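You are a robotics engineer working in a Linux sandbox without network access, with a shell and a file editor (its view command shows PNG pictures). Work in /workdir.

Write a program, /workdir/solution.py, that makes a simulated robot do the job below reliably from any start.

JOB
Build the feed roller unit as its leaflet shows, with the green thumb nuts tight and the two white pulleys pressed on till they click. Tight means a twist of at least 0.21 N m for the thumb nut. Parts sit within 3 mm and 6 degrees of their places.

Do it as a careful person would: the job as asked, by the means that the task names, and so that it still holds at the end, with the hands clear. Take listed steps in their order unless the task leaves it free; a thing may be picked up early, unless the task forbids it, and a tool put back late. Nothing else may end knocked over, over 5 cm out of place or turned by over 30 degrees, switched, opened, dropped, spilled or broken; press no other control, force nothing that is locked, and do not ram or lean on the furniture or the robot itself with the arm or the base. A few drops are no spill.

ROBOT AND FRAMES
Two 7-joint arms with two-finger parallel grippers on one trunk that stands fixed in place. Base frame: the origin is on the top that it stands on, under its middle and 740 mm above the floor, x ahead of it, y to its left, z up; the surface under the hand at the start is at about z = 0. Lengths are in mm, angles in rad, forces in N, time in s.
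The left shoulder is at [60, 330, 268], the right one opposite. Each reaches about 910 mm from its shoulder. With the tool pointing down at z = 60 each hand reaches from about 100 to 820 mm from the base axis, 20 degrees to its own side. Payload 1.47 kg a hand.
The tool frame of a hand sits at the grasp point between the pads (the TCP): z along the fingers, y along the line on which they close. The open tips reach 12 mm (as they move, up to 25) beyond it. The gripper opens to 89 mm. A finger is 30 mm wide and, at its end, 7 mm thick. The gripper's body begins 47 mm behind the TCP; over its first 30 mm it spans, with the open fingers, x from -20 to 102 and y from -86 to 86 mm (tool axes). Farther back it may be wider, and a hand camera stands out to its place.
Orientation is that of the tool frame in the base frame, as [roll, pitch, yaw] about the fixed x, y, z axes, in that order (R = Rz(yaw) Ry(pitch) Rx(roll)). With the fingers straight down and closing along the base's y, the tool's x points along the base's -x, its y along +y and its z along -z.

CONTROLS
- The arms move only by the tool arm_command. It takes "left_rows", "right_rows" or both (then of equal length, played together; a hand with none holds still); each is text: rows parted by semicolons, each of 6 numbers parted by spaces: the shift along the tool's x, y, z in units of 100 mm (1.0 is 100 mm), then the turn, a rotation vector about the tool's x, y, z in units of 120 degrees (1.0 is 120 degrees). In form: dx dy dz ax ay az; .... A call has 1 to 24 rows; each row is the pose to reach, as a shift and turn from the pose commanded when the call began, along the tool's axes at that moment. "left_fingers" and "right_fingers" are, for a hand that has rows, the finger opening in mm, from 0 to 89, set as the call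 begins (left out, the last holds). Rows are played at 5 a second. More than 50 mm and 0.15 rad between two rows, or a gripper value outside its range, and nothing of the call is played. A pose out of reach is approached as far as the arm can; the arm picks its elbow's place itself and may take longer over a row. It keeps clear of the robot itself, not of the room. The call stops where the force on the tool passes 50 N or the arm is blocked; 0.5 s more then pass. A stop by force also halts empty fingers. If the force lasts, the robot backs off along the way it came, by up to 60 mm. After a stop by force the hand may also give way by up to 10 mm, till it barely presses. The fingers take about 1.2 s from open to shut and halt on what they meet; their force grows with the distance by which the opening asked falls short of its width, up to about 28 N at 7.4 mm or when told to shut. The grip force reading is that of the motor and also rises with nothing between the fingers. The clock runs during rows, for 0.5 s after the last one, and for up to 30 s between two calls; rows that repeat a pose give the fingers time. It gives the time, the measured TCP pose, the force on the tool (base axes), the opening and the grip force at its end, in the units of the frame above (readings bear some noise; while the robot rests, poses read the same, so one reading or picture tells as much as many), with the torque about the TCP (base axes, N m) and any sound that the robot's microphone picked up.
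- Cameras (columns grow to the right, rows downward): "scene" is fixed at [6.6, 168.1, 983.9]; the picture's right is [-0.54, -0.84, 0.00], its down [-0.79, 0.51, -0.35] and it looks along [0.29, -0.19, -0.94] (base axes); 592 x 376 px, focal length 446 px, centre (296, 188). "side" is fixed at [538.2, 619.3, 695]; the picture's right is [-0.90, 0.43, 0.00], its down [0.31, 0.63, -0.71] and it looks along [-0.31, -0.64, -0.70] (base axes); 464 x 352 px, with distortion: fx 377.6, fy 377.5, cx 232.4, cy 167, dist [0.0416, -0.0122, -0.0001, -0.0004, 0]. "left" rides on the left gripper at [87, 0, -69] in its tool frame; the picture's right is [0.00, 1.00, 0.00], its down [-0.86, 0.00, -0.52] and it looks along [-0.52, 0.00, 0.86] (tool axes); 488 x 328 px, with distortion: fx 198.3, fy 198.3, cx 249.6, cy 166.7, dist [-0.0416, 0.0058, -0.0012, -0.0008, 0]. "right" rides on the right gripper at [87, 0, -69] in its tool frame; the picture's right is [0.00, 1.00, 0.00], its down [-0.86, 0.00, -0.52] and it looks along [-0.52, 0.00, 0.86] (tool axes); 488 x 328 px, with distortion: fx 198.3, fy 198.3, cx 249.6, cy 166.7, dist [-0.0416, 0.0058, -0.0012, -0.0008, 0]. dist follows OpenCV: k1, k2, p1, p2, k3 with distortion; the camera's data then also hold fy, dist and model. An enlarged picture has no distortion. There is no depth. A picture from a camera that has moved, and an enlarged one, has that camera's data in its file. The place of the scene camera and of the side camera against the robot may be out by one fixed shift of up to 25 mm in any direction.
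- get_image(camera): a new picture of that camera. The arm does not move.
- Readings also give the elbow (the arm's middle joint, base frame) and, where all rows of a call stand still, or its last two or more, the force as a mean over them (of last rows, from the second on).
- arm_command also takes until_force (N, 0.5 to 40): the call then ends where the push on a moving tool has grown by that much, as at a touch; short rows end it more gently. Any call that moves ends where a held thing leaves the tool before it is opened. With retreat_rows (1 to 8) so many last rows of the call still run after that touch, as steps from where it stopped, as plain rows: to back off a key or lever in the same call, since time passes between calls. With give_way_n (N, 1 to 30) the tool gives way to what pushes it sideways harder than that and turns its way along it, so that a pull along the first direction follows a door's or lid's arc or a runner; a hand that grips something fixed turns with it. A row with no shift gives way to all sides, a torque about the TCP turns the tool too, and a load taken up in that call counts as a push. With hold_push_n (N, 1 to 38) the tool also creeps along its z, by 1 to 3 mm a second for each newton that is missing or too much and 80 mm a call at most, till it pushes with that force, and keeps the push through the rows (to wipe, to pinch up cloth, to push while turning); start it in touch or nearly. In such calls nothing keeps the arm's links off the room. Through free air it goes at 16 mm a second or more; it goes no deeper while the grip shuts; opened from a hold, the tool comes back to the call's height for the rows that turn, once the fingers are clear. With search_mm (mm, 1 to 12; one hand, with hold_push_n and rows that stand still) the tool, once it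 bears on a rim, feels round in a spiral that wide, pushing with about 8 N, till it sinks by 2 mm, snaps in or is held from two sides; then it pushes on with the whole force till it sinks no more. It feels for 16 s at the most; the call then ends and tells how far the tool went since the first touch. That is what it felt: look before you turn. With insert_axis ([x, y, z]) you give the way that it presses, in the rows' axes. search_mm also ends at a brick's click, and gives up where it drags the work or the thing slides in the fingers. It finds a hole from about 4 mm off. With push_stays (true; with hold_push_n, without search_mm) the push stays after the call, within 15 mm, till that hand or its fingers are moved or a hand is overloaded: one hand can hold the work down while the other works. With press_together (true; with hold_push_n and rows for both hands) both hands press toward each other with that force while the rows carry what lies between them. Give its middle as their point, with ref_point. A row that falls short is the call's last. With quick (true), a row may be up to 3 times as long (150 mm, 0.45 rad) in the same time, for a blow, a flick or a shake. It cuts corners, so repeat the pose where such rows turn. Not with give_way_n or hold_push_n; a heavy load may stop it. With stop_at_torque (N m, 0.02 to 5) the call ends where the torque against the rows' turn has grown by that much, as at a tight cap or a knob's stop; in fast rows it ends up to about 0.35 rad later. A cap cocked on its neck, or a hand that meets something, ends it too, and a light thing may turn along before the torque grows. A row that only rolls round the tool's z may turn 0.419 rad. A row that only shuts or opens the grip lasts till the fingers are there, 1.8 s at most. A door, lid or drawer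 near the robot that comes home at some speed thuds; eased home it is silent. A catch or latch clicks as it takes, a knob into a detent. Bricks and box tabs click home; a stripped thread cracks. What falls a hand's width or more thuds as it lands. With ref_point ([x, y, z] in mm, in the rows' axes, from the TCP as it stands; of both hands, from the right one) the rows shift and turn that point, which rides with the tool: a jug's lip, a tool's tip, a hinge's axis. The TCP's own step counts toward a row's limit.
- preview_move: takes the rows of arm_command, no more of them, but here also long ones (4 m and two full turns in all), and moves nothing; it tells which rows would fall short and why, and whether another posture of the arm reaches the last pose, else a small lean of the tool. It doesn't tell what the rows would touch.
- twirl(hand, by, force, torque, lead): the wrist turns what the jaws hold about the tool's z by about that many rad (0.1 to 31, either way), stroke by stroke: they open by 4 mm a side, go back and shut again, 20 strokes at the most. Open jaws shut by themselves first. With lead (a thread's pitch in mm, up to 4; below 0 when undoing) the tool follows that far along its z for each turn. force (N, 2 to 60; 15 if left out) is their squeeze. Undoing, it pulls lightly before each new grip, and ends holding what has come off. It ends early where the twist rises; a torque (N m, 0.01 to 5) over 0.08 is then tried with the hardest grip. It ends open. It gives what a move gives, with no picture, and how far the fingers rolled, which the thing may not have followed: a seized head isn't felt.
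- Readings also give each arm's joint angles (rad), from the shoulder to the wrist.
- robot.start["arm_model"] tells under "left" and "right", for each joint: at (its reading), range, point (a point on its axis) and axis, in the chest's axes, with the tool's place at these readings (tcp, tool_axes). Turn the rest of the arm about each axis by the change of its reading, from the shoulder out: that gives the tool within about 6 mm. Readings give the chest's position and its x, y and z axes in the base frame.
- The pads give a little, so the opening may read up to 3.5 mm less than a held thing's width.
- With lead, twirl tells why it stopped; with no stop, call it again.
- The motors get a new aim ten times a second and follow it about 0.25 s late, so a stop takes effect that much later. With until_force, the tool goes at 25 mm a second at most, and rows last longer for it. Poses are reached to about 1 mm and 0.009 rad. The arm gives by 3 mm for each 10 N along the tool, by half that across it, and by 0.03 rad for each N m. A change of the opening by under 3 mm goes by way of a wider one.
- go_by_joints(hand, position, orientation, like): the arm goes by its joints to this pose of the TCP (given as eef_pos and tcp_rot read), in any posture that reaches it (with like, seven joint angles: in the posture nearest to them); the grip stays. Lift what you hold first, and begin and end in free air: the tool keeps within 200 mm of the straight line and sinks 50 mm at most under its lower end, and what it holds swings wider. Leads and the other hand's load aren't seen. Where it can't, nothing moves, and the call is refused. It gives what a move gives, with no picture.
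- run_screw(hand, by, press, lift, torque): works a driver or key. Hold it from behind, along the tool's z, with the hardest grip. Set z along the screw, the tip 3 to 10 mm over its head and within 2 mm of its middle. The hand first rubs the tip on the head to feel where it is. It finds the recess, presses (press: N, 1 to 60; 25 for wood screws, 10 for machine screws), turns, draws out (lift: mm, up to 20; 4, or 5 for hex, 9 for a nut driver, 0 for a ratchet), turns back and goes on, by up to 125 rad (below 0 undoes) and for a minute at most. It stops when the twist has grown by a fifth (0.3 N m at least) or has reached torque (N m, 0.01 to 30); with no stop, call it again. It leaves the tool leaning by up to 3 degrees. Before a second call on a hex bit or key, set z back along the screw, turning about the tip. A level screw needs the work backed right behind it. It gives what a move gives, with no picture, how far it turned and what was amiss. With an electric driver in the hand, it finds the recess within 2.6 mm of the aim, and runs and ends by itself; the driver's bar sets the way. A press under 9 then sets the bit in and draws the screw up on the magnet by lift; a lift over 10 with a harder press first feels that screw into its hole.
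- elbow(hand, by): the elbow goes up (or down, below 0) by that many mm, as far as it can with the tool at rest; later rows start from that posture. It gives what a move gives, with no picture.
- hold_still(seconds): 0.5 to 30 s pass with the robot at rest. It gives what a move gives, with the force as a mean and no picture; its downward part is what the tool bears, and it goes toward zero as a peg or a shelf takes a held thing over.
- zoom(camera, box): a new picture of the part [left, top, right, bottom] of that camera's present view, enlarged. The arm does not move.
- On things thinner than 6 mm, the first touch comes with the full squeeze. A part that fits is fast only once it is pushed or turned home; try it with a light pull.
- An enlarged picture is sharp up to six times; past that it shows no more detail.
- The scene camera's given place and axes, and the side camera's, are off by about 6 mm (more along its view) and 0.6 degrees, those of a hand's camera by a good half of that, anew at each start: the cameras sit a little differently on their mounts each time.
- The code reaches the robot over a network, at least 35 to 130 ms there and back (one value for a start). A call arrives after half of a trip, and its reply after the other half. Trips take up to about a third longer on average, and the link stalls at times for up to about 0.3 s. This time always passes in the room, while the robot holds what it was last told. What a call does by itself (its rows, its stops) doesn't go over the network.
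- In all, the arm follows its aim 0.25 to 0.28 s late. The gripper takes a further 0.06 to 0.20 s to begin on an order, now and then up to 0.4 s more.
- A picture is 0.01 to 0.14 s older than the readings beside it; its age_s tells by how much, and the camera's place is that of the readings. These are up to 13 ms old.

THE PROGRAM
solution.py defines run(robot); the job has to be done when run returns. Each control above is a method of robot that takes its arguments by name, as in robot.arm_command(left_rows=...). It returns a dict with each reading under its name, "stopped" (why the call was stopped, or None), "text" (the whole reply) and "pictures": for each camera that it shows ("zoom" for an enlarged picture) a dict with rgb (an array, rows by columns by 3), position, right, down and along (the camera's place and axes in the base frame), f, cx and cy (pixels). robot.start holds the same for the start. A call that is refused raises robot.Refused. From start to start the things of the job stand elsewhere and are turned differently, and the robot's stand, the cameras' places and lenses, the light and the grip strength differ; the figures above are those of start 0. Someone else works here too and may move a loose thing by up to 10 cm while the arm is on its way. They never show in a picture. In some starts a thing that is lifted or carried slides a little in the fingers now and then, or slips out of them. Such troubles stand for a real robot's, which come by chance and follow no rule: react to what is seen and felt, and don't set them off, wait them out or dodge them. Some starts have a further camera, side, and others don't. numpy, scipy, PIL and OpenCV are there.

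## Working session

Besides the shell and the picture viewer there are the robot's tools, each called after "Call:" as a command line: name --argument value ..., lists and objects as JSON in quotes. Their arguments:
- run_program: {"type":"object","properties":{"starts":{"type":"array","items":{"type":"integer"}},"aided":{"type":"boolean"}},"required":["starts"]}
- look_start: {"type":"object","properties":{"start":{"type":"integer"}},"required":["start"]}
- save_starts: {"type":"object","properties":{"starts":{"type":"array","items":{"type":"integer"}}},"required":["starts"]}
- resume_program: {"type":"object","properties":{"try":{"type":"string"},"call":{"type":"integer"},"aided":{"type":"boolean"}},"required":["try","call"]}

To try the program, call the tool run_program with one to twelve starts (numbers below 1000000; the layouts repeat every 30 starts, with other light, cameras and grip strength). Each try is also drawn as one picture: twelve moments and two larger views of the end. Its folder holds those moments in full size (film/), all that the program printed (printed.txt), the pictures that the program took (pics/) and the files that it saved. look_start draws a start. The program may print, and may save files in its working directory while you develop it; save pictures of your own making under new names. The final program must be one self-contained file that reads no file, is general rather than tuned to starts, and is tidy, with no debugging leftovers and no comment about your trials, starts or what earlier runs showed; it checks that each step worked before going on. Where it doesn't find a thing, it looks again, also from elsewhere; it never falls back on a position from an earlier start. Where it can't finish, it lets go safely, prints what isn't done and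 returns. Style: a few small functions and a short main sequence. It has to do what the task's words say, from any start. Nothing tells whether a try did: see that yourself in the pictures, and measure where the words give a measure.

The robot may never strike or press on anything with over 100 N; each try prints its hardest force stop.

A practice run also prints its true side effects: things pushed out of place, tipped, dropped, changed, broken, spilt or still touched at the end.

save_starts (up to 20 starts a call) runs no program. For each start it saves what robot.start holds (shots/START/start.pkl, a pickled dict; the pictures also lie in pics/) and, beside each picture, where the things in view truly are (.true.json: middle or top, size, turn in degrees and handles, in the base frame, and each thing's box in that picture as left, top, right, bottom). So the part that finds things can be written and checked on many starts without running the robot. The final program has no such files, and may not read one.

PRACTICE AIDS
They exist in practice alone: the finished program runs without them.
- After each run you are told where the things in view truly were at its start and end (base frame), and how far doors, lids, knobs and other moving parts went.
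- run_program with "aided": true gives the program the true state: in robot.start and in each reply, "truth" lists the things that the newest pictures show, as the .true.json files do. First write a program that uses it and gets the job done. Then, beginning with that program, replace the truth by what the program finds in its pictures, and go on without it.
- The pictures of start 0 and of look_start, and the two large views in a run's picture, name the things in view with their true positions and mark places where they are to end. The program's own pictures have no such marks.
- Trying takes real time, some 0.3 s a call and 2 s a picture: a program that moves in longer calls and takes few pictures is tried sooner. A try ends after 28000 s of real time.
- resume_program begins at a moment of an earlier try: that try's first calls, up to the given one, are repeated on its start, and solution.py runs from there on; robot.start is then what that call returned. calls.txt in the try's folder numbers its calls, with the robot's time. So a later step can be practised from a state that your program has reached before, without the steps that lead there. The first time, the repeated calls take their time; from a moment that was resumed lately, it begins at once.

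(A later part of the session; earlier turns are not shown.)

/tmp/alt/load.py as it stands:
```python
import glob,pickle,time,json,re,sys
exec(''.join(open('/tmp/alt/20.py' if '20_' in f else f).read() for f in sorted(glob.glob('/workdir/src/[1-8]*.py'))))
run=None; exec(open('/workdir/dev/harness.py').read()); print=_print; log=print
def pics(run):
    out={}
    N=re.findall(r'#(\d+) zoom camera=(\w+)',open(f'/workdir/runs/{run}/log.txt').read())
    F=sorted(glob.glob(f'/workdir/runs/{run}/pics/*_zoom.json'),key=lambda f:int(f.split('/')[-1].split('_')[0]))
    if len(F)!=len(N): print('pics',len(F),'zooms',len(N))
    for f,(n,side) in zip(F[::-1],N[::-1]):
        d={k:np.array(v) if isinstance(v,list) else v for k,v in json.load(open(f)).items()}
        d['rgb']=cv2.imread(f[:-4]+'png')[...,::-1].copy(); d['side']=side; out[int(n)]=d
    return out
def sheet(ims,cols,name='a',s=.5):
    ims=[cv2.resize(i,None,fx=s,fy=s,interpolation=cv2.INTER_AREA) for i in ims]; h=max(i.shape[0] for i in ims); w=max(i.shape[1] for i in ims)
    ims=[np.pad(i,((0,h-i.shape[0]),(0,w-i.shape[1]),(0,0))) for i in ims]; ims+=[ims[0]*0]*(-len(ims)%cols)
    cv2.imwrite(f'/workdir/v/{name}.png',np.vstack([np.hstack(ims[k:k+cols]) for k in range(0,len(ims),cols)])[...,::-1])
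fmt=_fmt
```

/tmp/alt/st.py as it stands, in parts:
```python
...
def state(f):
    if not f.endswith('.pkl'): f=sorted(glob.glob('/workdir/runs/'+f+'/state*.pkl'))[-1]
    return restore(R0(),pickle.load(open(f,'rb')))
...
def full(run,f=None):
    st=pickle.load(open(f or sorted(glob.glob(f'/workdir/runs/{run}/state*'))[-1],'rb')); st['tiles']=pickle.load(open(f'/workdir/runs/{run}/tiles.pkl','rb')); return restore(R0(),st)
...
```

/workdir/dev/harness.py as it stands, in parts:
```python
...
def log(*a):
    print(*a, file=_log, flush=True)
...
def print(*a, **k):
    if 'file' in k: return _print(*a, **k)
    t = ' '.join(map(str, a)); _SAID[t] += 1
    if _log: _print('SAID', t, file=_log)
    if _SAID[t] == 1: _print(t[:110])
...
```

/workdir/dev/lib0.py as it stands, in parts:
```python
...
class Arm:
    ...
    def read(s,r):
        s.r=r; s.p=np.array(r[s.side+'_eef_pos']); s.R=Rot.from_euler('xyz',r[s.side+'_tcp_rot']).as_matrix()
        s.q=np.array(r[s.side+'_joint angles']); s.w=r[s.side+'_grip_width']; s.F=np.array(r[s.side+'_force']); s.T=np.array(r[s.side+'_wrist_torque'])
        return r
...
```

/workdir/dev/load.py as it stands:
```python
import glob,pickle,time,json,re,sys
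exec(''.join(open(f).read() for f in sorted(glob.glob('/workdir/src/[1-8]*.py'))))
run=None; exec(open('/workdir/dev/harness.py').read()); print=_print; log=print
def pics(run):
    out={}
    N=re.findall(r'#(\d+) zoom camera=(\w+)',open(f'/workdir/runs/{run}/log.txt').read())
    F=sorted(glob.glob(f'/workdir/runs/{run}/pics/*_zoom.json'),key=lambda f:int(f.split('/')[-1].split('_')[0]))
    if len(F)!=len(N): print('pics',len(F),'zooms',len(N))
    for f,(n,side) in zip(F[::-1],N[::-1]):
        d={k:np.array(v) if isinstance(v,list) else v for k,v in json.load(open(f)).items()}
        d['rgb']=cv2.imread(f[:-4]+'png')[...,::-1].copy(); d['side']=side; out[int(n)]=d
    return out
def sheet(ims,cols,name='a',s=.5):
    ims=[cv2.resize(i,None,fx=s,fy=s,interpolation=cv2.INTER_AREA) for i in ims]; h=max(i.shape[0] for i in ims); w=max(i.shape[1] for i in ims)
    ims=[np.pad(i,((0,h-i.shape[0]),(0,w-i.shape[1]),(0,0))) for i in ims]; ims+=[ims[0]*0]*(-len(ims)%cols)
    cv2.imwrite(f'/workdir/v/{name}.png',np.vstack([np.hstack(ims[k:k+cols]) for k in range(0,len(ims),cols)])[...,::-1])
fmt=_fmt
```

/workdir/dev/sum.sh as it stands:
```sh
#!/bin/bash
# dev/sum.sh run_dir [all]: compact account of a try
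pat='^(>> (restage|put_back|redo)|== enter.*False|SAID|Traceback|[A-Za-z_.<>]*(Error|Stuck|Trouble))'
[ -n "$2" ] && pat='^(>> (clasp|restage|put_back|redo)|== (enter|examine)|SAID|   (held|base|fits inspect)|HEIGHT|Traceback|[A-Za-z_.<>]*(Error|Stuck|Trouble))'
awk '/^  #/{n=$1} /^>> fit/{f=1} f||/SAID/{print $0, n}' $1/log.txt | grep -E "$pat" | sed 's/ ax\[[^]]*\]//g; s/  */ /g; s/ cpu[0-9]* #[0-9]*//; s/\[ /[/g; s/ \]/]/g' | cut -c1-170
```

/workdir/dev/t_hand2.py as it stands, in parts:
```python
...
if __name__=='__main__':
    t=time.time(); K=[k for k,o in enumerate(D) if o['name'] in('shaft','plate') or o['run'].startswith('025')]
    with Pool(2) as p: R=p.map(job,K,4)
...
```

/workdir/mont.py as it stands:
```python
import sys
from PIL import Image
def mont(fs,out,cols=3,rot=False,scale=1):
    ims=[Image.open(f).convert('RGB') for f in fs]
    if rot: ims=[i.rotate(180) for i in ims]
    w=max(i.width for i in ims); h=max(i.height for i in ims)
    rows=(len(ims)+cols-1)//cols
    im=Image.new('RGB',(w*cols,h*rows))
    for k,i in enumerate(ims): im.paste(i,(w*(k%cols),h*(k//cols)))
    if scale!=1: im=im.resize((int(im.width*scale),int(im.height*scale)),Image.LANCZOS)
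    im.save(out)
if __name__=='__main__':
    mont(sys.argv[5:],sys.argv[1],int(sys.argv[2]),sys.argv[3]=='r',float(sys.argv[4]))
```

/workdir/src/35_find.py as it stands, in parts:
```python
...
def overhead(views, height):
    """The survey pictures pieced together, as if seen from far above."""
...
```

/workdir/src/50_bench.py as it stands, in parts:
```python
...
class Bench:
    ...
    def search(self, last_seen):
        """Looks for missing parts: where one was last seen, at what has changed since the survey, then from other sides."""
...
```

```bash
cd /workdir; ls runs/025_start46 | grep -v jpg | tr '\n' ' '; cat runs/025_start46/printed.txt | head; python3 - <<'EOF'
import re,numpy as np
L=open('/workdir/runs/025_start46/log.txt').read().split('\n')
for l in L:
    m=re.search(r'#(\d+) (\w+).* p \[([^\]]*)\] F \[([^\]]*)\]',l)
    if m:
        p=np.array(m.group(3).split(','),float);F=np.array(m.group(4).split(','),float)
        if p[0]>400 and (p[2]<260 or np.abs(F).max()>3): print(m.group(1),m.group(2),p,F,l[-60:] if 'stop' in l or 'heard' in l else '')
    elif l.startswith('>> clasp') and float(re.search(r'\[ *([\d.]+)',l).group(1))>400: print(l[:200])
EOF
```

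```text
calls.txt film film.png log.txt pics printed.txt solution.py state0301.pkl state0332.pkl state0423.pkl state0447.pkl state0471.pkl state0495.pkl state0515.pkl state0539.pkl state0563.pkl state0587.pkl state0611.pkl state0635.pkl state0659.pkl state0683.pkl state0708.pkl state0735.pkl state0769.pkl state0796.pkl state0824.pkl state0850.pkl state0877.pkl state0901.pkl tiles.pkl done 19 calls 927 clock 1873.6 real 2079 cpu 213
42 go_by_joints [404.6 238.2 221.2] [0.5 0.  0.6] 
47 arm_command [405.7 238.5 221.6] [-0.1 -0.5 -0.3] 
58 go_by_joints [405.6 354.4 221.3] [ 0.1 -1.  -0.4] 
59 arm_command [405.3 354.9 190.6] [1.3 0.5 0.1] 
61 arm_command [406.1 354.2 222.5] [-0.2  0.1 -0.7] 
106 go_by_joints [440.  343.8 221.5] [-0.3  1.   0.1] 
107 arm_command [415.8 385.9 221.6] [ 0.2  0.5 -0.1] 
108 arm_command [414.8 384.9 181.4] [-0.6  0.4  0.2] 
110 arm_command [415.8 385.  221.4] [-0.2  0.8 -0.5] 
111 arm_command [440.3 343.1 222. ] [ 0.7  1.3 -1. ] 
124 go_by_joints [414.3 545.1 233.1] [-0.2  0.2 -0.7] 
126 go_by_joints [411.3 561.3 232.7] [ 0.4  0.4 -0.7] 
128 go_by_joints [416.5 665.2 222.3] [ 0.3 -0.7  0.4] 
130 go_by_joints [403.2 673.9 222.1] [-1.  -0.7  0. ] 
168 go_by_joints [409.6 409.1 201.3] [ 0.3  0.1 -0.6] 
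169 arm_command [409.5 409.  198.8] [ 0.7  0.6 -0.1] 
171 go_by_joints [401.  422.9 199. ] [ 0.5  0.2 -0.4] 
178 go_by_joints [436.1 358.6 203. ] [0.3 0.4 0.3] 
180 go_by_joints [427.1 377.6 203.1] [ 0.1  0.3 -0.7] 
182 arm_command [426.7 377.5 215.2] [0.1 0.5 0.8] 
183 go_by_joints [427.  220.8 214.1] [-0.4 -0.6 -0.4] 
184 arm_command [426.7 221.7 203.1] [ 0.6 -0.3 -0.1] 
186 arm_command [425.9 221.4 214.5] [ 0.  -0.2  0.4] 
187 go_by_joints [428.9 236.9 214.7] [-0.4 -0.1 -0.6] 
188 arm_command [429.  236.2 203.4] [ 0.2  0.3 -0.4] 
190 arm_command [428.7 236.2 213.8] [-0.5  1.4 -0.4] 
194 go_by_joints [412.6 112.  201.6] [ 0.6  0.4 -0.5] 
201 go_by_joints [469.3 524.4 214.1] [ 0.2 -0.1  0.1] 
202 arm_command [469.8 524.2 206.6] [0.6 0.3 0. ] 
204 go_by_joints [470.1 546.7 205.3] [ 0.2 -0.2 -0.5] 
206 arm_command [470.5 546.6 214.7] [0.  0.8 0.1] 
233 go_by_joints [475.9 960.8 197.8] [-0.2  0.3  0.1] 
234 arm_command [ 489.  1008.4  199.8] [ 0.2  0.3 -0.1] 
236 arm_command [475.9 961.6 197.4] [ 0.3  0.1 -1.3] 
237 go_by_joints [ 411.2 1025.1  213.1] [-0.5 -0.6  0.5] 
238 arm_command [ 436.2 1067.   213.3] [ 0.4  0.3 -0.3] 
240 arm_command [ 411.6 1024.6  213. ] [ 0.2 -0.4 -0.3] 
241 go_by_joints [ 405.  1012.3  167.8] [ 0.1  0.2 -0.4] 
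242 arm_command [ 428.3 1054.7  169.3] [-0.1 -0.4 -0.1] 
244 arm_command [ 406.5 1013.2  168.4] [0.5 0.3 0.3] 
249 go_by_joints [482.4 972.9 181.7] [ 0.1 -0.1  0.1] 
250 arm_command [ 495.2 1020.3  183.1] [-0.7 -1.5  0.2] 
252 arm_command [481.1 970.7 181.4] [-0.4  0.6 -0.3] 
253 go_by_joints [ 407.  1022.6  219.2] [-0.1 -0.9 -0.8] 
256 arm_command [ 409.9 1028.2  166.4] [-0.2 -0.1 -0.9] 
258 arm_command [ 411.6 1029.1  218.2] [ 0.3  0.1 -0.8] 
>> clasp sleeve [460.  530.8  14.4] t0/176 s0.86 grip 4.5 left pitch 0 tool [459.9 530.8  42.7] tilt 0 yaw 72 held [ 0.   0.  28.3]
564 go_by_joints [460.2 531.4 212.3] [-0.3  0.2 -0.4] 
565 arm_command [460.  531.   92.7] [-0.2  0.1 -0.9] 
566 arm_command [459.9 531.2  92.4] [-0.2  0.  -0.4] 
568 arm_command [460.  531.4  61.9] [ 0.6  1.1 -0.6] 
569 arm_command [460.1 531.2  42.2] [ 0.4  0.1 -0.4] 
570 arm_command [460.  531.1  42.2] [-0.2  0.  -0.1] 
571 arm_command [459.6 531.2  67. ] [ 0.7 -0.1 -0.1] 
572 arm_command [458.7 529.7 231.8] [ 0.1  0.5 -0.4] 
>> clasp nut [411.2  99.4   7.9] t0/9 s0.66 grip 1.8 left pitch 0 tool [411.2  99.4  32.9] tilt 0 yaw -72 held [ 0.   0.  24.9]
770 go_by_joints [410.9  99.3 214.9] [-0.8 -0.3 -0.3] 
771 arm_command [411.4  98.9  81.2] [-0.3  1.1 -0.7] 
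772 arm_command [411.3  98.9  81.2] [0.8 0.6 0.2] 
774 arm_command [411.2  98.9  52.3] [0.2 0.4 0.1] 
775 arm_command [411.8  98.6  32.8] [ 0.6  0.3 -0.5] 
776 arm_command [411.7  98.6  33. ] [0.8 0.4 1.1] 
777 arm_command [411.8  99.8  57.7] [-0.3 -0.5 -0.2] 
778 arm_command [412.9  98.6 221.2] [-0.8 -0.4 -0.7] 
>> clasp bush [422.5 367.    8.4] t0/8 s0.85 grip 3.7 left pitch 0 tool [422.5 367.   35.4] tilt 0 yaw 12 held [ 0.  0. 27.]
825 go_by_joints [423.  366.8 216.1] [ 0.6  0.  -0.2] 
826 arm_command [422.1 366.   84.8] [0.3 0.5 0.7] 
827 arm_command [422.  365.9  84.6] [ 0.9  0.  -0.7] 
829 arm_command [421.8 366.5  55.2] [ 0.7 -0.3 -0.6] 
830 arm_command [421.8 367.1  35.9] [-0.4  0.   0.5] 
831 arm_command [421.9 367.1  35.9] [-0.7 -0.1  1. ] 
832 arm_command [423.6 368.1  61. ] [0.4 0.5 0.4] 
833 arm_command [421.3 366.5 225.8] [-0.7  0.4  0. ] 
>> clasp bush [450.  224.5   9.9] t0/133 s0.69 grip 4.4 left pitch 0 tool [450.  224.5  36.9] tilt 0 yaw 84 held [ 0.  0. 27.]
851 go_by_joints [450.1 224.4 215.9] [0.5 1.6 1.2] 
852 arm_command [450.1 224.9  85.6] [-0.3  1.2  0.1] 
853 arm_command [450.1 224.9  86. ] [-1.   0.7  0.1] 
855 arm_command [451.9 225.5  56.5] [ 0.2 -0.6  0.7] 
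856 arm_command [450.9 225.1  37.1] [ 0.2  0.4 -0.6] 
857 arm_command [450.6 224.7  37.8] [-0.9  0.1  0.5] 
858 arm_command [451.2 225.3  62.4] [-1.5  0.6 -0.6] 
859 arm_command [450.8 224.1 226.3] [-0.1 -0.3  0.3] 
```

```bash
cd /workdir; sed -i "s/if o\['name'\] in('shaft','plate') or o\['run'\].startswith('025')\]/if o['name']=='shaft' or o['run'].startswith('025') and (k%3==0 or np.abs(o['dr']).max()>1.5 or abs(o['dp'][2])>1)]/" dev/t_hand2.py; (OMP_NUM_THREADS=1 OPENBLAS_NUM_THREADS=1 nohup python3 dev/t_hand2.py > /tmp/hand.out 2>&1 &) ; cat > /tmp/a.py <<'EOF'
import sys; sys.path.insert(0,'/workdir/dev')
from st import *
b=full('025_start46')
print(b.base.p)
for f in b.fixtures:
    if f.slope: print(f)
v=overhead(b.tiles,0.0); im=np.clip(v.rgb,0,255).astype(np.uint8)[::-1,::-1].copy()
for f in b.fixtures:
    if f.slope:
        c=f.centre; P=np.array([[c[0]+sx*f.half[0],c[1]+sy*f.half[1]] for sx,sy in((-1,-1),(-1,1),(1,1),(1,-1))])
        cv2.polylines(im,[np.int32(np.c_[(1100-P[:,1])/2,(760-P[:,0])/2])],True,(255,0,255),1)
cv2.imwrite('/workdir/v/a.png',cv2.resize(im,None,fx=1.4,fy=1.4)[...,::-1])
EOF
python3 /tmp/a.py; sed -n '/#228 /,/#262 /p' runs/025_start46/log.txt | cut -c1-210
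```

```text
[260.48 410.69   8.27]
Block(centre=array([ 583., -158.,    0.]), half=(95, np.int32(212)), top=0.0, yaw=0.0, radius=0.0, slope=1.45)
Block(centre=array([583., 412.,   0.]), half=(95, np.int32(213)), top=0.0, yaw=0.0, radius=0.0, slope=1.45)
  #228 go_by_joints hand=right position=[ 110. -810.  400.] orientation=[-3.14  0.   -1.4 ] -> t415 p [111.2, -809.6, 400.0] F [-0.1, -0.4, 0.3] T [-0.04, -0.01, 0.0] w 88.9 0.2  
  #229 go_by_joints hand=left position=[ 337.38 1029.95  198.57] orientation=[ 3.14 -0.4   1.05] -> t417 p [336.0, 1029.9, 199.6] F [0.2, 0.4, 0.3] T [-0.01, 0.01, 0.02] w 88.8 0.0  
  #230 arm_command left_rows=2:[45.13  0.   19.08 -0.   13.08 -0.  ] -> t419 p [362.9, 1071.0, 198.1] F [-0.1, -0.1, -0.6] T [-0.01, 0.03, 0.03] w 88.8 0.1  
  #231 zoom camera=left box=[250  92 331 146]
  #232 arm_command left_rows=2:[-39.64   0.   -28.8    0.   -13.08  -0.  ] -> t420 p [336.3, 1028.0, 198.9] F [0.0, -0.4, 0.1] T [0.0, 0.0, -0.01] w 88.8 0.2  
  #233 go_by_joints hand=left position=[476.83 960.82 198.57] orientation=[ 3.14 -0.4   1.31] -> t422 p [475.9, 960.8, 197.8] F [-0.2, 0.3, 0.1] T [0.03, -0.01, -0.03] w 88.8 0.0  
  #234 arm_command left_rows=2:[45.13  0.   19.08  0.   13.08 -0.  ] -> t422 p [489.0, 1008.4, 199.8] F [0.2, 0.3, -0.1] T [0.02, -0.01, -0.01] w 88.8 0.0  
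  #235 zoom camera=left box=[178  87 258 141]
  #236 arm_command left_rows=2:[-39.64   0.   -28.8   -0.   -13.08   0.  ] -> t424 p [475.9, 961.6, 197.4] F [0.3, 0.1, -1.3] T [-0.01, -0.02, 0.03] w 88.8 0.0  
  #237 go_by_joints hand=left position=[ 411.15 1025.65  213.57] orientation=[ 3.14 -0.4   1.05] -> t426 p [411.2, 1025.1, 213.1] F [-0.5, -0.6, 0.5] T [0.01, 0.02, -0.03] w 88.8 0.1  
  #238 arm_command left_rows=2:[45.13  0.   19.08 -0.   13.08 -0.  ] -> t427 p [436.2, 1067.0, 213.3] F [0.4, 0.3, -0.3] T [-0.01, 0.02, 0.01] w 88.8 0.1  
  #239 zoom camera=left box=[207 116 287 170]
  #240 arm_command left_rows=2:[-39.64   0.   -28.8    0.   -13.08  -0.  ] -> t429 p [411.6, 1024.6, 213.0] F [0.2, -0.4, -0.3] T [0.05, 0.02, -0.03] w 88.8 0.1  
  #241 go_by_joints hand=left position=[ 404.33 1012.29  168.57] orientation=[ 3.14 -0.4   1.05] -> t430 p [405.0, 1012.3, 167.8] F [0.1, 0.2, -0.4] T [0.01, -0.02, 0.02] w 88.8 0.0  
  #242 arm_command left_rows=2:[45.13  0.   19.08 -0.   13.08 -0.  ] -> t432 p [428.3, 1054.7, 169.3] F [-0.1, -0.4, -0.1] T [0.05, -0.01, -0.02] w 88.8 0.0  
  #243 zoom camera=left box=[202  97 292 157]
   fits examine roller [ 464.2 1138.    33.2] t65/1 s0.32
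== examine roller [ 476.8 1147.1   19. ] t90/165 s0.24 -> None cpu17 #243
  #244 arm_command left_rows=2:[-39.64   0.   -28.8    0.   -13.08  -0.  ] -> t449 p [406.5, 1013.2, 168.4] F [0.5, 0.3, 0.3] T [0.01, 0.0, 0.01] w 88.8 0.0  
  #245 go_by_joints hand=left position=[ 319.76 1057.07  181.57] orientation=[ 3.14 -0.4   0.79] -> t450 p [319.6, 1056.8, 180.9] F [0.5, -0.1, -0.5] T [0.02, -0.05, -0.01] w 88.8 0.1  
  #246 arm_command left_rows=2:[45.13  0.   19.08  0.   13.08 -0.  ] -> t451 p [353.9, 1091.1, 182.3] F [0.3, -0.3, 0.0] T [0.01, 0.01, 0.01] w 88.8 0.1  
  #247 zoom camera=left box=[245 107 330 164]
  #248 arm_command left_rows=2:[-39.64   0.   -28.8   -0.   -13.08   0.  ] -> t452 p [320.4, 1056.3, 184.6] F [0.1, -0.3, -0.7] T [0.03, 0.0, 0.0] w 88.8 0.1  
  #249 go_by_joints hand=left position=[482.13 973.12 181.57] orientation=[ 3.14 -0.4   1.31] -> t454 p [482.4, 972.9, 181.7] F [0.1, -0.1, 0.1] T [0.0, -0.03, 0.01] w 88.8 0.2  
  #250 arm_command left_rows=2:[45.13  0.   19.08  0.   13.08 -0.  ] -> t456 p [495.2, 1020.3, 183.1] F [-0.7, -1.5, 0.2] T [0.01, -0.04, -0.02] w 88.8 0.0  
  #251 zoom camera=left box=[164 112 249 169]
  #252 arm_command left_rows=2:[-39.64   0.   -28.8   -0.   -13.08   0.  ] -> t457 p [481.1, 970.7, 181.4] F [-0.4, 0.6, -0.3] T [0.04, -0.02, -0.01] w 88.8 0.0  
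  #253 go_by_joints hand=left position=[ 406.62 1023.15  219.93] orientation=[ 3.14 -0.42  1.05] -> t458 p [407.0, 1022.6, 219.2] F [-0.1, -0.9, -0.8] T [0.02, -0.01, 0.04] w 88.8 0.0  
  #254 zoom camera=left box=[206  73 287 128]
  #255 go_by_joints hand=left position=[386.07 985.84 166.57] orientation=[ 3.14 -0.4   1.05] -> t460 p [386.0, 986.4, 166.7] F [0.2, 0.0, 0.5] T [0.01, 0.02, 0.0] w 88.8 0.1  
  #256 arm_command left_rows=2:[45.13  0.   19.08 -0.   13.08 -0.  ] -> t461 p [409.9, 1028.2, 166.4] F [-0.2, -0.1, -0.9] T [0.02, -0.04, 0.01] w 88.8 0.0  
  #257 zoom camera=left box=[201  96 291 157]
   fits examine roller [ 446.9 1116.6   17.5] t87/3 s0.37
== examine roller [ 458.2 1120.8   15. ] t0/0 s0.20 -> None cpu16 #257
  #258 arm_command left_rows=2:[ 30.38   0.   -41.81   0.     0.     0.  ] -> t477 p [411.6, 1029.1, 218.2] F [0.3, 0.1, -0.8] T [0.02, 0.02, 0.0] w 88.8 0.2  
  #259 arm_command left_rows=2:[-39.64  -0.   -28.8    0.   -13.08  -0.  ] -> t478 p [385.9, 985.8, 218.7] F [-0.8, -0.1, 0.2] T [0.02, 0.01, -0.04] w 88.8 0.1  
  #260 go_by_joints hand=left position=[305.32 390.29 450.74] orientation=[3.14 0.21 0.52] -> t480 p [305.0, 390.2, 451.1] F [-0.2, 0.7, 0.6] T [-0.03, 0.01, 0.03] w 88.8 0.2  
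  #261 zoom camera=left box=[141  30 355 174]
== hints_in <<run_path>.View object at 0x7fd60ca71910> -> [] cpu0 #261
  #262 go_by_joints hand=left position=[378.48 376.94 431.4 ] orientation=[3.14 0.   1.31] -> t483 p [378.9, 376.8, 431.1] F [0.7, 0.1, 0.0] T [0.01, 0.0, 0.01] w 88.8 0.1  
```

View /workdir/v/a.png

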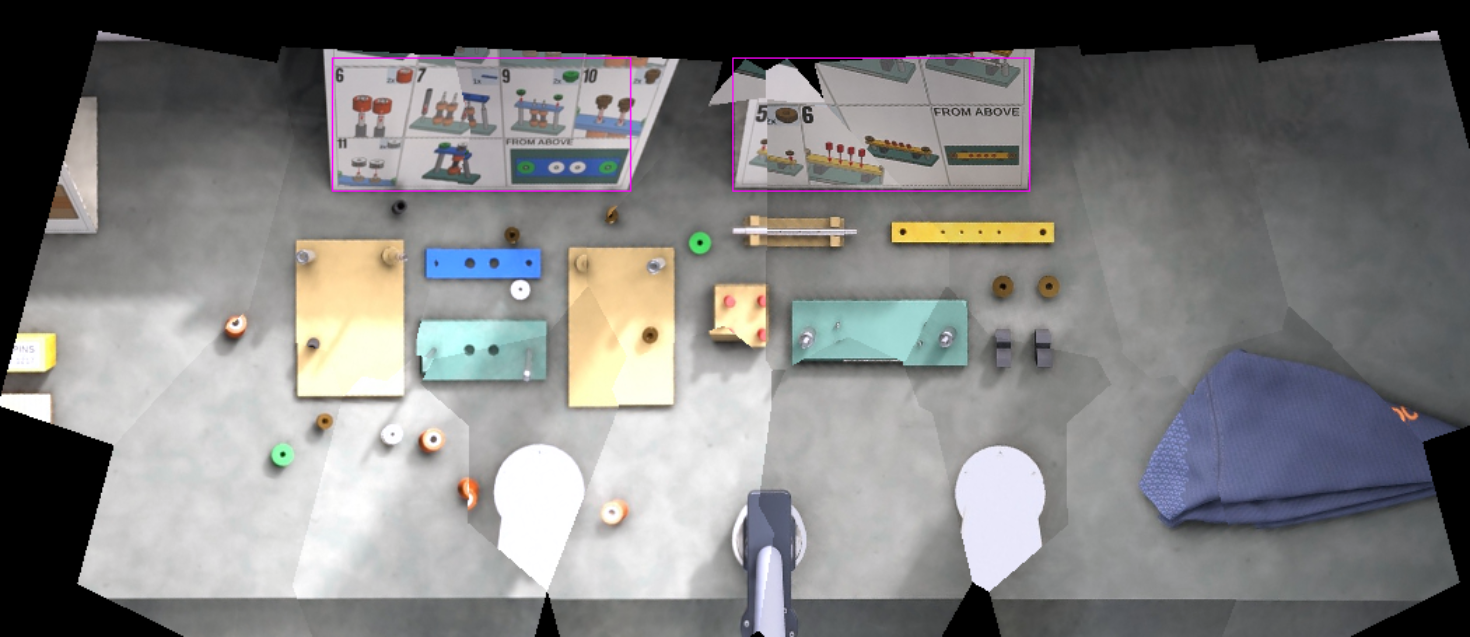

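```bash
cd /workdir; grep -v "^  #" runs/025_start46/log.txt | sed -n '/>> search/,/>> fit/p' | grep -v "fits" | cut -c1-330 | head -40
```

```text
>> search None
== hints_in <<run_path>.View object at 0x7fd60ca710d0> -> [] cpu1 #208
== hints_in <<run_path>.View object at 0x7fd60ca70d60> -> [] cpu0 #210
== hints_in <<run_path>.View object at 0x7fd60ca717b0> -> [] cpu1 #212
== hints_in <<run_path>.View object at 0x7fd60ca70470> -> [] cpu0 #214
== hints_in <<run_path>.View object at 0x7fd60ca71860> -> [] cpu0 #216
== hints_in <<run_path>.View object at 0x7fd60ca70aa0> -> [] cpu0 #218
== hints_in <<run_path>.View object at 0x7fd60ca715a0> -> [] cpu0 #220
== hints_in <<run_path>.View object at 0x7fd60ca70680> -> [roller [ 476.8 1147.1   19. ] t90/165 s0.24 | roller [ 458.2 1120.8   15. ] t0/0 s0.20] cpu0 #222
== hints_in <<run_path>.View object at 0x7fd60ca705d0> -> [] cpu0 #225
== hints_in <<run_path>.View object at 0x7fd60ca719c0> -> [] cpu0 #227
== examine roller [ 476.8 1147.1   19. ] t90/165 s0.24 -> None cpu17 #243
== examine roller [ 458.2 1120.8   15. ] t0/0 s0.20 -> None cpu16 #257
== hints_in <<run_path>.View object at 0x7fd60ca71910> -> [] cpu0 #261
== hints_in <<run_path>.View object at 0x7fd60ca719c0> -> [] cpu0 #263
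== hints_in <<run_path>.View object at 0x7fd60ca70aa0> -> [] cpu0 #265
== hints_in <<run_path>.View object at 0x7fd60ca70d60> -> [] cpu0 #267
== hints_in <<run_path>.View object at 0x7fd60ca717b0> -> [] cpu0 #269
== hints_in <<run_path>.View object at 0x7fd60ca710d0> -> [] cpu0 #271
== hints_in <<run_path>.View object at 0x7fd60ca71d30> -> [nut [109.1 699.2  12. ] t0/0 s0.42] cpu1 #273
== examine nut [109.1 699.2  12. ] t0/0 s0.42 -> nut [109.4 697.1   7.6] t0/102 s0.67 cpu22 #281
== hints_in <<run_path>.View object at 0x7fd60ca705d0> -> [roller [292.  763.6  15. ] t0/0 s0.39] cpu0 #283
== hints_in <<run_path>.View object at 0x7fd60ca71e90> -> [] cpu1 #286
== hints_in <<run_path>.View object at 0x7fd60ca712e0> -> [] cpu1 #288
== hints_in <<run_path>.View object at 0x7fd60ca719c0> -> [roller [ 32.  213.8  15. ] t0/0 s0.37 | roller [ 37.3 217.1  19. ] t90/45 s0.22] cpu0 #291
== examine roller [ 32.  213.8  15. ] t0/0 s0.37 -> roller [ 29.7 217.8  10.5] t0/-133 s0.87 cpu1 #301
== search -> None cpu75 #301
>> fit bronze bush 17.00
>> search roller [200.  709.9  11. ] t0/-84 s1.00
== examine roller [200.  709.9  11. ] t0/-84 s1.00 -> roller [200.9 709.6   9.6] t0/112 s0.74 cpu1 #515
== search -> None cpu1 #515
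== restage -> True cpu5 #515
== fit -> False cpu5 #515
>> fit feed roller -17.00
>> search roller [200.  709.9  11. ] t0/48 s1.00
== examine roller [200.  709.9  11. ] t0/48 s1.00 -> roller [200.9 708.9   9.8] t0/-22 s0.77 cpu0 #611
== search -> None cpu1 #611
== restage -> True cpu4 #611
== fit -> False cpu4 #611
>> fit feed roller 17.00
```

```bash
cd /workdir; cat > /tmp/a.py <<'EOF'
import sys; sys.path.insert(0,'/workdir/dev')
from st import *
seen=set()
for d in sorted(glob.glob('/workdir/runs/02[0135]_start*')):
    r=d.split('/')[-1]; k=int(r.split('start')[1])%30
    if k in seen or not glob.glob(d+'/state*'): continue
    seen.add(k); b=state(r); y0=b.base.p[1]
    print(k,b.base.p[:2].round(),[(int(f.centre[0]-95),int(f.centre[1]-y0),int(f.half[1])) for f in b.fixtures if f.slope])
EOF
python3 /tmp/a.py; cat /tmp/hand.out; python3 mont.py v/a.png 3 n 1.0 shots/16/pics/*scene.png shots/2/pics/*scene.png shots/11/pics/*scene.png shots/16/pics/*side.png shots/2/pics/*side.png shots/11/pics/*side.png 2>&1 | tail -1
```

```text
0 [262.  11.] [(418, 766, 216), (486, 32, 221), (496, -575, 213)]
1 [ 260. -190.] [(422, 758, 215), (486, -9, 214), (488, -567, 216)]
11 [263. 109.] [(424, 732, 192), (472, -61, 223), (486, -575, 216)]
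13 [259. 510.] [(470, -1, 215), (484, -567, 216)]
21 [256.  11.] [(420, 759, 214), (484, -16, 213), (490, -566, 214)]
25 [261. 109.] [(418, 736, 187), (486, -21, 213), (492, -569, 214)]
3 [211. 110.] [(374, 738, 197), (410, 12, 219), (434, -569, 217), (642, -897, 187), (646, 448, 238)]
5 [263. 411.] [(480, 11, 213), (486, -568, 211)]
8 [260.  10.] [(424, 766, 217), (484, 18, 217), (494, -567, 215)]
9 [211. 160.] [(374, 717, 170), (428, 57, 215), (436, -566, 213), (644, -956, 180), (652, 351, 192)]
12 [262. -41.] [(422, 762, 215), (480, -5, 218), (488, -563, 217)]
14 [261. -91.] [(418, 763, 217), (478, 13, 223), (484, -560, 218)]
4 [ 262. -190.] [(418, 766, 214), (484, -19, 220), (488, -585, 226)]
6 [263. -89.] [(428, 761, 217), (480, 55, 221), (488, -568, 218)]
16 [261. 409.] [(492, -564, 217), (490, 9, 216)]
17 [261. 408.] [(480, -84, 216), (488, -566, 217)]
18 [ 263. -290.] [(424, 758, 216), (484, -15, 213), (492, -531, 180)]
19 [ 263. -191.] [(424, 762, 214), (478, -5, 218), (494, -567, 216)]
20 [261. -89.] [(426, 763, 214), (484, 65, 215), (488, -568, 214)]
26 [212. -41.] [(374, 763, 218), (432, -14, 219), (436, -572, 217), (650, 301, 193)]
2 [ 262. -207.] [(422, 771, 215), (466, 41, 217), (488, -550, 217)]
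7 [ 263. -291.] [(428, 758, 218), (478, 4, 215), (490, -531, 180)]
10 [260. 110.] [(422, 735, 188), (486, -4, 217), (490, -570, 216)]
15 [261.   8.] [(422, 757, 217), (480, -18, 211), (486, -560, 215)]
22 [261.  11.] [(420, 759, 216), (474, 23, 219), (494, -574, 212)]
24 [212. -41.] [(376, 757, 217), (428, 33, 223), (436, -570, 218), (646, -240, 159), (650, 323, 174)]
```

```bash
cd /workdir; dev/sum.sh runs/025_start37 all | grep -n "" | sed -n '/nut/,$p' | cut -c1-150 | tail -62; cat /tmp/hand.out
```

```text
163:>> clasp nut [416.4 -487.5 8.4] t0/132 s0.77 grip 2.2 right pitch 0 tool [416.4 -487.5 33.4] tilt 0 yaw -48 held [0. 0. 24.9] #1297
164: held [-0.39 -0. 24.78] -> [0.13 -0.06 -0.] [-0. 0.17 0.] #1309
165:== enter right [262.4 -223.4 146.4] 13.00 -> True #1311
166: base plate [262.4 -288.6 7.6] t0/0 s0.40 shift 0.6 #1324
167: fits inspect nut [262.2 -223.1 121.6] t0/91 s0.68 #1324
168:HEIGHT thumb nut [-0.1 0.02 0.03] #1324
169:>> restage nut [175.4 -216.7 7.6] t0/114 s0.73 #1324
170:>> clasp nut [175.4 -216.7 7.6] t0/114 s0.73 grip 2.7 right pitch 40 tool [173.9 -212. 35.2] tilt 40 yaw 108 held [13.9 0. 24.2] #1324
171: held [13.43 -0. 23.8] -> [-0.21 0.22 -0.] [0. -0.28 -0.] #1339
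172:== examine nut [420. -230.6 8.] t0/-14 s1.00 -> nut [420.9 -230.2 8.] t0/-81 s0.78 #1349
173:>> clasp nut [420.9 -230.2 8.] t0/-81 s0.78 grip 2.7 right pitch 0 tool [420.9 -230.2 32.9] tilt 0 yaw 96 held [0. 0. 24.9] #1349
174: held [0.06 0. 24.45] -> [-1.54 -0.15 0.] [-0. 0.23 0.] #1361
175:== enter right [262.9 -356.6 146.] 13.00 -> True #1363
176: base plate [262.6 -289.1 7.6] t0/0 s0.36 shift 0.7 #1375
177: fits inspect nut [262.4 -355.2 121.8] t0/156 s0.72 #1375
178:HEIGHT thumb nut [-0.04 -0.04 0.17] #1375
179:>> clasp bush [423.7 -360.2 9.5] t0/177 s0.82 grip 3.5 right pitch 0 tool [423.7 -360.2 36.5] tilt 0 yaw -36 held [0. 0. 27.] #1375
180: held [0.44 -0. 26.54] -> [-0.94 -0.09 -0.] [-0. -0.07 0.] #1387
181:== enter right [262.2 -272.6 139.9] 33.50 -> True #1389
182: base plate [262.4 -289.1 7.6] t0/0 s0.41 shift 0.1 #1399
183: fits inspect bush [262.5 -272. 113.5] t0/-67 s0.70 #1399
184:HEIGHT bronze bush [0.17 0.07 0.12] #1399
185:>> clasp bush [243.9 111. 8.1] t0/-161 s0.91 grip 3.8 right pitch 0 tool [243.9 111. 35.1] tilt 0 yaw 24 held [0. 0. 27.] #1399
186: held [-0.05 0. 26.67] -> [-0.57 0.14 -0.] [0. -0.06 -0.] #1411
187:== enter right [262.5 -306.7 140.] 33.50 -> True #1413
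188: base plate [262.6 -289. 7.6] t0/0 s0.44 shift 0.3 #1423
189: fits inspect bush [262.7 -305.9 113.5] t0/-89 s0.69 #1423
190:HEIGHT bronze bush [0.39 0.23 0.16] #1423
191:>> clasp pulley [131.1 -36. 7.2] t0/135 s0.75 grip 3.0 right pitch 0 tool [131.1 -36. 30.3] tilt 0 yaw -36 held [0. 0. 23.1] #1423
192: held [-0.37 0. 23.37] -> [1.28 0.19 -0.] [0. -0.04 0.] #1435
193:== enter right [262.1 -273. 154.] 14.00 -> True #1437
194: base plate [262.5 -289. 7.6] t0/0 s0.46 shift 0.3 #1448
195: fits inspect pulley [262.5 -272. 130.6] t0/160 s0.66 #1448
196:HEIGHT pulley [0.13 0.1 0.02] #1448
197:>> restage pulley [332.7 -318.9 7.4] t0/-160 s0.81 #1448
198:>> clasp pulley [332.7 -318.9 7.4] t0/-160 s0.81 grip 2.5 right pitch 10 tool [336.9 -318.9 31.1] tilt 10 yaw 0 held [0. 0. 24.1] #1448
199: held [0.17 0. 23.85] -> [0.58 0.25 0.] [-0. -0.01 0.] #1460
200:== examine pulley [420. -230.6 7.] t0/86 s1.00 -> pulley [420.8 -231.1 7.4] t0/-148 s0.84 #1468
201:>> clasp pulley [420.8 -231.1 7.4] t0/-148 s0.84 grip 3.3 right pitch 0 tool [420.7 -231.1 30.6] tilt 0 yaw 36 held [0. 0. 23.1] #1468
202: held [-0.17 -0. 23.46] -> [-1.03 -0.04 0.] [0. -0.09 -0.] #1480
203:== enter right [262.3 -307.3 154.1] 14.00 -> True #1482
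204: base plate [262.5 -289.1 7.6] t0/0 s0.39 shift 0.1 #1492
205: fits inspect pulley [262.5 -306. 130.9] t0/-180 s0.69 #1492
206:HEIGHT pulley [0.1 0.07 0.25] #1492
207:SAID done 19 calls 1494 clock 2707.6 real 2679 cpu 249 #1494
```

```bash
cd /workdir; dev/sum.sh runs/025_start37 all | cut -c1-150 | grep -v "base plate" | head -50; grep -m1 -A14 "   held" runs/025_start37/log.txt | cut -c1-200
```

```text
>> clasp bush [250.4 -493.6 17.3] t0/-131 s0.82 grip 4.6 right pitch 0 tool [250.4 -493.6 44.3] tilt 0 yaw -72 held [0. 0. 27.] #255
 held [0.13 -0. 26.9] -> [1.67 0.07 0.] [-0. -0.09 -0.] #267
== enter right [262.6 -273.9 42.3] 9.50 -> False #301
 fits inspect bush [263.2 -271.1 15.9] t0/111 s0.20 #320
 held [1.8 0.07 26.9] -> [-0.08 0.24 0.] [0. -0.36 0.] #323
== enter right [262.4 -274.1 42.2] 9.50 -> False #357
 fits inspect bush [263.3 -271.3 16.6] t0/55 s0.18 #376
 held [1.72 0.32 26.9] -> [-0.65 -0.13 0.] [-0. -0.37 -0.] #379
== enter right [262.7 -273.5 42.2] 9.50 -> False #413
 fits inspect bush [263.3 -270.3 15.4] t0/45 s0.22 #432
 held [1.06 0.19 26.9] -> [-0.45 0.09 0.] [-0. -0.23 -0.] #435
== enter right [262.5 -273.2 42.2] 9.50 -> True #447
 fits inspect bush [262.4 -272.5 16.] t0/-59 s0.73 #456
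HEIGHT bronze bush [0.07 -0.4 0.6] #456
>> clasp bush [237.2 38. 9.4] t0/142 s0.77 grip 5.2 right pitch 0 tool [237.2 38. 36.4] tilt 0 yaw 144 held [0. 0. 27.] #456
SAID the bronze bush is not where it was #460
== examine bush [237.2 38. 9.4] t0/142 s0.77 -> None #471
== examine bush [244.3 109.9 13.2] t0/0 s0.89 -> bush [243.9 111. 8.1] t0/-161 s0.91 #479
>> clasp bush [118.1 54.9 8.6] t0/161 s0.78 grip 5.7 right pitch 0 tool [118.1 54.9 35.6] tilt 0 yaw -24 held [0. 0. 27.] #479
 held [0.1 -0. 26.53] -> [-0.5 0.13 0.] [-0. -0.13 -0.] #493
== enter right [262.5 -306.5 41.9] 9.50 -> False #527
 fits inspect bush [262.7 -307.1 15.6] t0/95 s0.19 #546
 held [-0.41 0.13 26.53] -> [-0.57 -0.05 0.] [-0. 0.18 -0.] #549
== enter right [262.4 -307.1 41.9] 9.50 -> False #583
 fits inspect bush [263.1 -305.3 15.4] t0/-122 s0.20 #602
 held [-0.97 0.08 26.53] -> [-0.29 -0.01 0.] [0. 0.29 0.] #605
== enter right [262.4 -307.5 41.9] 9.50 -> False #639
 fits inspect bush [262.4 -307.6 16.8] t0/161 s0.21 #658
 held [-1.26 0.08 26.53] -> [-0.82 -0.06 -0.] [0. 0.13 -0.] #661
== enter right [262.4 -308.4 41.9] 9.50 -> False #695
 fits inspect bush [262.9 -306.9 15.8] t0/176 s0.19 #714
SAID the bronze bush does not go in #714
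>> put_back right #714
 held [-2.08 0.01 26.53] -> [0.35 -0.22 -0.] [-0. 0.25 -0.] #717
== examine bush [118.1 54.9 8.6] t0/161 s1.00 -> bush [123.3 55.8 8.9] t0/-96 s0.76 #725
>> clasp bush [123.3 55.8 8.9] t0/-96 s0.76 grip 5.2 right pitch 0 tool [123.3 55.8 35.9] tilt 0 yaw 72 held [0. 0. 27.] #725
 held [0.04 0. 26.71] -> [-1.95 0.08 -0.] [0. -0.05 0.] #737
== enter right [262.4 -308. 42.1] 9.50 -> False #771
 fits inspect bush [262.5 -307.7 16.7] t0/136 s0.21 #790
 held [-1.91 0.08 26.71] -> [-0.34 -0.04 0.] [0. -0.07 0.] #793
== enter right [262.4 -308.3 42.1] 9.50 -> False #827
 fits inspect bush [263. -303.9 15.6] t0/106 s0.20 #846
 held [-2.26 0.04 26.71] -> [-0.86 -0.16 0.] [0. 0.04 0.] #849
== enter right [262.2 -309.2 42.1] 9.50 -> False #883
 fits inspect bush [263. -306.7 16.2] t0/145 s0.20 #902
 held [-3.11 -0.12 26.71] -> [-0.23 -0.05 0.] [-0. 0.07 0.] #905
== enter right [262.2 -309.5 42.1] 9.50 -> False #914
 fits inspect bush [262.9 -306.3 15.5] t0/-150 s0.21 #933
SAID the bronze bush does not go in #933
>> put_back right #933
   held [ 0.13 -0.   26.9 ] -> [1.67 0.07 0.  ] [-0.   -0.09 -0.  ]
  #268 arm_command until_force=8 right_rows=7:[ -1.71  -0.07 134.     0.     0.09   0.  ] -> t536 p [262.5, -273.4, 59.7] F [0.1, 0.7, -0.8] T [-0.02, 0.02, -0.03] w 21.3 27.7  
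  #269 arm_command until_force=5 give_way_n=1.5 right_rows=6:[-0.03  0.   17.    0.    0.    0.  ] -> t537 p [262.5, -273.6, 50.6] F [-0.4, -0.9, -0.2] T [-0.01, 0.02, -0.01] w 21.3 28.3 stopped in ro
  #270 arm_command until_force=8 right_rows=1:[-0.35  0.06 -8.   -0.09  0.09 -0.18] -> t538 p [262.7, -273.3, 58.4] F [0.9, -0.5, -0.6] T [0.03, 0.02, 0.04] w 21.3 27.3  
  #271 arm_command until_force=5 give_way_n=1.5 right_rows=6:[-0.03  0.   17.    0.    0.    0.  ] -> t540 p [262.0, -273.9, 49.9] F [1.1, 1.2, -1.1] T [-0.04, -0.01, -0.03] w 21.3 28.1 stopped in row
  #272 arm_command until_force=8 right_rows=1:[ 0.34  1.71 -8.   -0.09  0.09 -0.18] -> t541 p [263.8, -272.9, 58.0] F [0.4, -0.5, 0.5] T [-0.01, -0.01, 0.0] w 21.3 28.1  
  #273 arm_command until_force=5 give_way_n=1.5 right_rows=6:[-0.03  0.   17.    0.    0.    0.  ] -> t542 p [263.7, -273.1, 51.7] F [-0.3, 0.0, -0.8] T [0.02, 0.03, -0.02] w 21.3 27.7 stopped in row 
  #274 arm_command until_force=8 right_rows=1:[ 0.6  -1.34 -8.   -0.09  0.09 -0.18] -> t543 p [261.6, -272.6, 59.9] F [-0.3, 0.2, -0.3] T [0.0, -0.01, 0.0] w 21.3 27.5  
  #275 arm_command until_force=5 give_way_n=1.5 right_rows=6:[-0.03  0.   17.    0.    0.    0.  ] -> t544 p [262.2, -272.9, 50.9] F [0.7, -1.1, 1.1] T [-0.02, -0.01, -0.01] w 21.3 27.8 stopped in row
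  #276 arm_command until_force=8 right_rows=1:[-0.85 -0.97 -8.   -0.09  0.09 -0.18] -> t546 p [260.9, -273.4, 58.5] F [0.4, -0.2, 0.0] T [0.0, 0.0, 0.02] w 21.3 27.6  
  #277 arm_command until_force=5 give_way_n=1.5 right_rows=6:[-0.03  0.   17.    0.    0.    0.  ] -> t547 p [261.2, -273.5, 50.5] F [0.3, -0.3, -0.5] T [0.01, 0.03, 0.0] w 21.3 28.1 stopped in row 5:
  #278 arm_command until_force=8 right_rows=1:[-1.75  0.71 -8.   -0.09  0.09 -0.18] -> t548 p [261.9, -274.5, 58.1] F [-0.3, 0.4, -0.9] T [-0.03, 0.02, 0.03] w 21.3 27.7  
  #279 arm_command until_force=5 give_way_n=1.5 right_rows=6:[-0.03  0.   17.    0.    0.    0.  ] -> t549 p [262.4, -274.0, 50.5] F [-0.3, 1.0, 0.1] T [0.02, 0.01, 0.01] w 21.3 28.1 stopped in row 5:
  #280 arm_command until_force=8 right_rows=1:[-0.86  1.04 -8.   -0.09  0.09 -0.18] -> t550 p [263.5, -275.1, 58.2] F [-0.1, -0.7, -0.1] T [-0.03, 0.03, 0.0] w 21.3 27.9  
  #281 arm_command until_force=5 give_way_n=1.5 right_rows=6:[-0.03  0.   17.    0.    0.    0.  ] -> t552 p [263.4, -275.2, 51.8] F [-1.1, 1.0, 0.1] T [0.0, -0.01, -0.02] w 21.3 28.0 stopped in row 4
```

```bash
cd /workdir; cat > /tmp/a.py <<'EOF'
import re,numpy as np,sys
L=open('/workdir/runs/025_start37/log.txt').read().split('\n'); cur=[]; k=0
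for l in L:
    if 'until_force=5 give' in l:
        m=re.search(r' p \[([^\]]*)\] F \[([^\]]*)\]',l); cur.append(np.r_[np.array(m.group(1).split(','),float),np.array(m.group(2).split(','),float)])
    if l.startswith('== enter'):
        t=np.array(re.search(r'\[([^\]]*)\]',l).group(1).split(),float); c=np.array(cur); cur=[]
        c[:,:3]-=t+[0,0,9.5]; k+=1
        if k in(1,4,5,9,12,13,14,15,16,17): print(t,l[l.index('->'):][:8],' '.join('(%.1f %.1f|%.1f)'%tuple(r[:3]) for r in c))
EOF
python3 /tmp/a.py;  dev/sum.sh runs/025_start37 all | cut -c1-150 | grep -v "base plate" | sed -n 51,66p; grep "calibrate\|base plate" runs/025_start37/log.txt | head -5; cat /tmp/hand.out; grep -A3 "#267 zoom\|#493 zoom" runs/025_start37/log.txt | grep fits;  grep -B3 "#267 zoom\|#493 zoom" runs/025_start37/log.txt | grep go_by | cut -c1-130
```

```text
[ 262.6 -273.9   42.3] -> False (-0.1 0.3|-1.2) (-0.6 0.0|-1.9) (1.1 0.8|-0.1) (-0.4 1.0|-0.9) (-1.4 0.4|-1.3) (-0.2 -0.1|-1.3) (0.8 -1.3|0.0) (-0.2 -0.2|-1.1) (2.4 1.4|0.4) (1.4 2.0|0.0) (-0.4 2.1|0.1) (-0.7 2.0|-0.4) (-1.4 0.1|-1.9) (-0.8 -0.6|-1.4) (-0.8 -2.6|-0.1) (0.7 -1.8|0.0) (2.7 -0.6|0.0)
[ 262.5 -273.2   42.2] -> True  (0.3 -0.4|-2.7) (-0.3 -0.4|-3.1) (0.9 1.1|-1.0) (0.2 0.6|-1.7) (-1.0 -0.1|-2.4) (-0.1 -0.8|-10.2)
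[ 262.5 -306.5   41.9] -> False (0.0 0.2|-1.5) (0.1 0.4|-1.7) (0.7 0.8|-0.8) (-0.6 1.1|-1.8) (-0.6 0.2|-3.4) (-0.5 -0.6|-1.7) (0.3 -0.5|-1.2) (0.1 -0.4|-1.3) (2.7 0.7|-0.4) (0.1 1.9|-1.1) (-0.9 1.4|-1.8) (-2.2 1.8|0.9) (-2.4 -0.2|4.1) (-2.1 -1.7|4.5) (-1.1 -2.2|-0.8) (1.8 -2.2|-0.7) (1.2 -0.7|-0.6)
[ 262.4 -308.    42.1] -> False (-0.7 0.5|-2.3) (-0.5 0.2|-2.2) (0.5 1.1|-0.8) (0.1 0.9|-1.7) (-0.7 0.3|-4.4) (-0.6 -0.9|-1.6) (0.8 -1.0|-0.6) (-0.7 0.3|-2.7) (2.5 0.6|-0.2) (1.1 1.7|-0.6) (-0.8 2.6|-0.7) (-1.2 1.8|-1.1) (-2.7 -0.2|2.6) (-2.0 -2.0|3.5) (-0.3 -2.1|-0.8) (1.2 -3.0|-0.5) (2.9 -0.9|-1.0)
[ 262.2 -309.5   42.1] -> False (0.9 -0.1|-2.4) (0.2 0.6|-3.0) (0.4 0.5|-2.8) (0.0 1.4|-3.8)
[ 262.3 -306.2   41.9] -> True  (-0.4 -0.7|-0.6) (0.1 -0.1|0.1) (0.5 0.1|0.4) (0.9 1.6|1.0) (-0.8 -0.4|-0.7) (-0.5 -0.7|-4.1) (-0.3 -0.8|-1.3) (-0.8 -0.3|-0.9) (3.3 0.6|1.1) (1.9 1.5|0.8) (-0.6 2.3|0.6) (-1.5 1.7|0.3) (-2.4 0.1|4.5) (-2.4 -1.2|6.0) (0.4 -2.8|0.4)
[ 262.4 -273.3  104.5] -> True  (-0.5 -0.2|-1.9)
[ 262.5 -307.1  104.8] -> True  (-0.8 0.1|-1.2)
[ 262.4 -273.6   59.8] -> True  (0.4 0.7|94.3)
[ 262.3 -306.6   63. ] -> True  (-0.7 -0.3|94.6)
 held [-3.34 -0.18 26.71] -> [0.59 -0.34 0.] [-0. 0.02 -0.] #936
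== examine bush [123.3 55.8 8.9] t0/-96 s1.00 -> bush [125.6 55.6 9.3] t0/138 s0.74 #944
>> clasp bush [125.6 55.6 9.3] t0/138 s0.74 grip 5.2 right pitch 0 tool [125.6 55.6 36.3] tilt 0 yaw 156 held [0. 0. 27.] #944
 held [0.07 0. 26.58] -> [-0.17 -0.1 0.] [-0. 0.01 0.] #956
== enter right [262.3 -306.2 41.9] 9.50 -> True #986
 fits inspect bush [262.6 -306.2 15.5] t0/15 s0.72 #999
HEIGHT bronze bush [0.24 -0.09 0.16] #999
>> clasp shaft [382.1 -147.3 74.8] t0/-153 s0.67 grip 1.6 right pitch 0 tool [382. -147.4 107.] tilt 0 yaw 24 held [0. 0. 32.2] #999
 held [0.16 -0. 31.9] -> [-1.52 0.08 0.] [0. -0.25 0.] #1011
== enter right [262.4 -273.3 104.5] 17.00 -> True #1013
 fits inspect shaft [262. -271.7 73.7] t0/-47 s0.51 #1023
HEIGHT roller shaft [-0.36 0.39 1.14] #1023
>> clasp shaft [315.2 -426.1 74.6] t0/167 s0.63 grip 1.8 right pitch 0 tool [315.1 -426.1 106.8] tilt 0 yaw -12 held [0. 0. 32.2] #1023
 held [-0.04 -0. 32.23] -> [-1. 0.14 -0.] [-0. -0.17 -0.] #1035
== enter right [262.5 -307.1 104.8] 17.00 -> True #1037
 fits inspect shaft [262.7 -306. 72.2] t0/111 s0.55 #1047
>> calibrate right
== calibrate -> None cpu2 #74
>> calibrate left
== calibrate -> None cpu2 #113
   base plate [ 262.6 -289.     7.6] t0/0 s0.78 shift 0.3
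   fits in_hand [bush [ 262.1 -270.4  167.1] t0/56 s0.80 | bush [ 262.1 -270.4  167.1] t0/56 s0.80]
   fits in_hand [bush [ 262.3 -306.1  167.1] t0/-175 s0.83 | bush [ 262.3 -306.1  167.1] t0/-175 s0.83]
  #265 go_by_joints hand=right position=[ 262.36 -272.24  225.74] orientation=[-3.14  0.    1.78] -> t529 p [262.6, -272.0, 225.4]
  #491 go_by_joints hand=right position=[ 262.36 -306.01  212.79] orientation=[ 3.14  0.   -1.57] -> t872 p [262.2, -306.5, 212.4]
```

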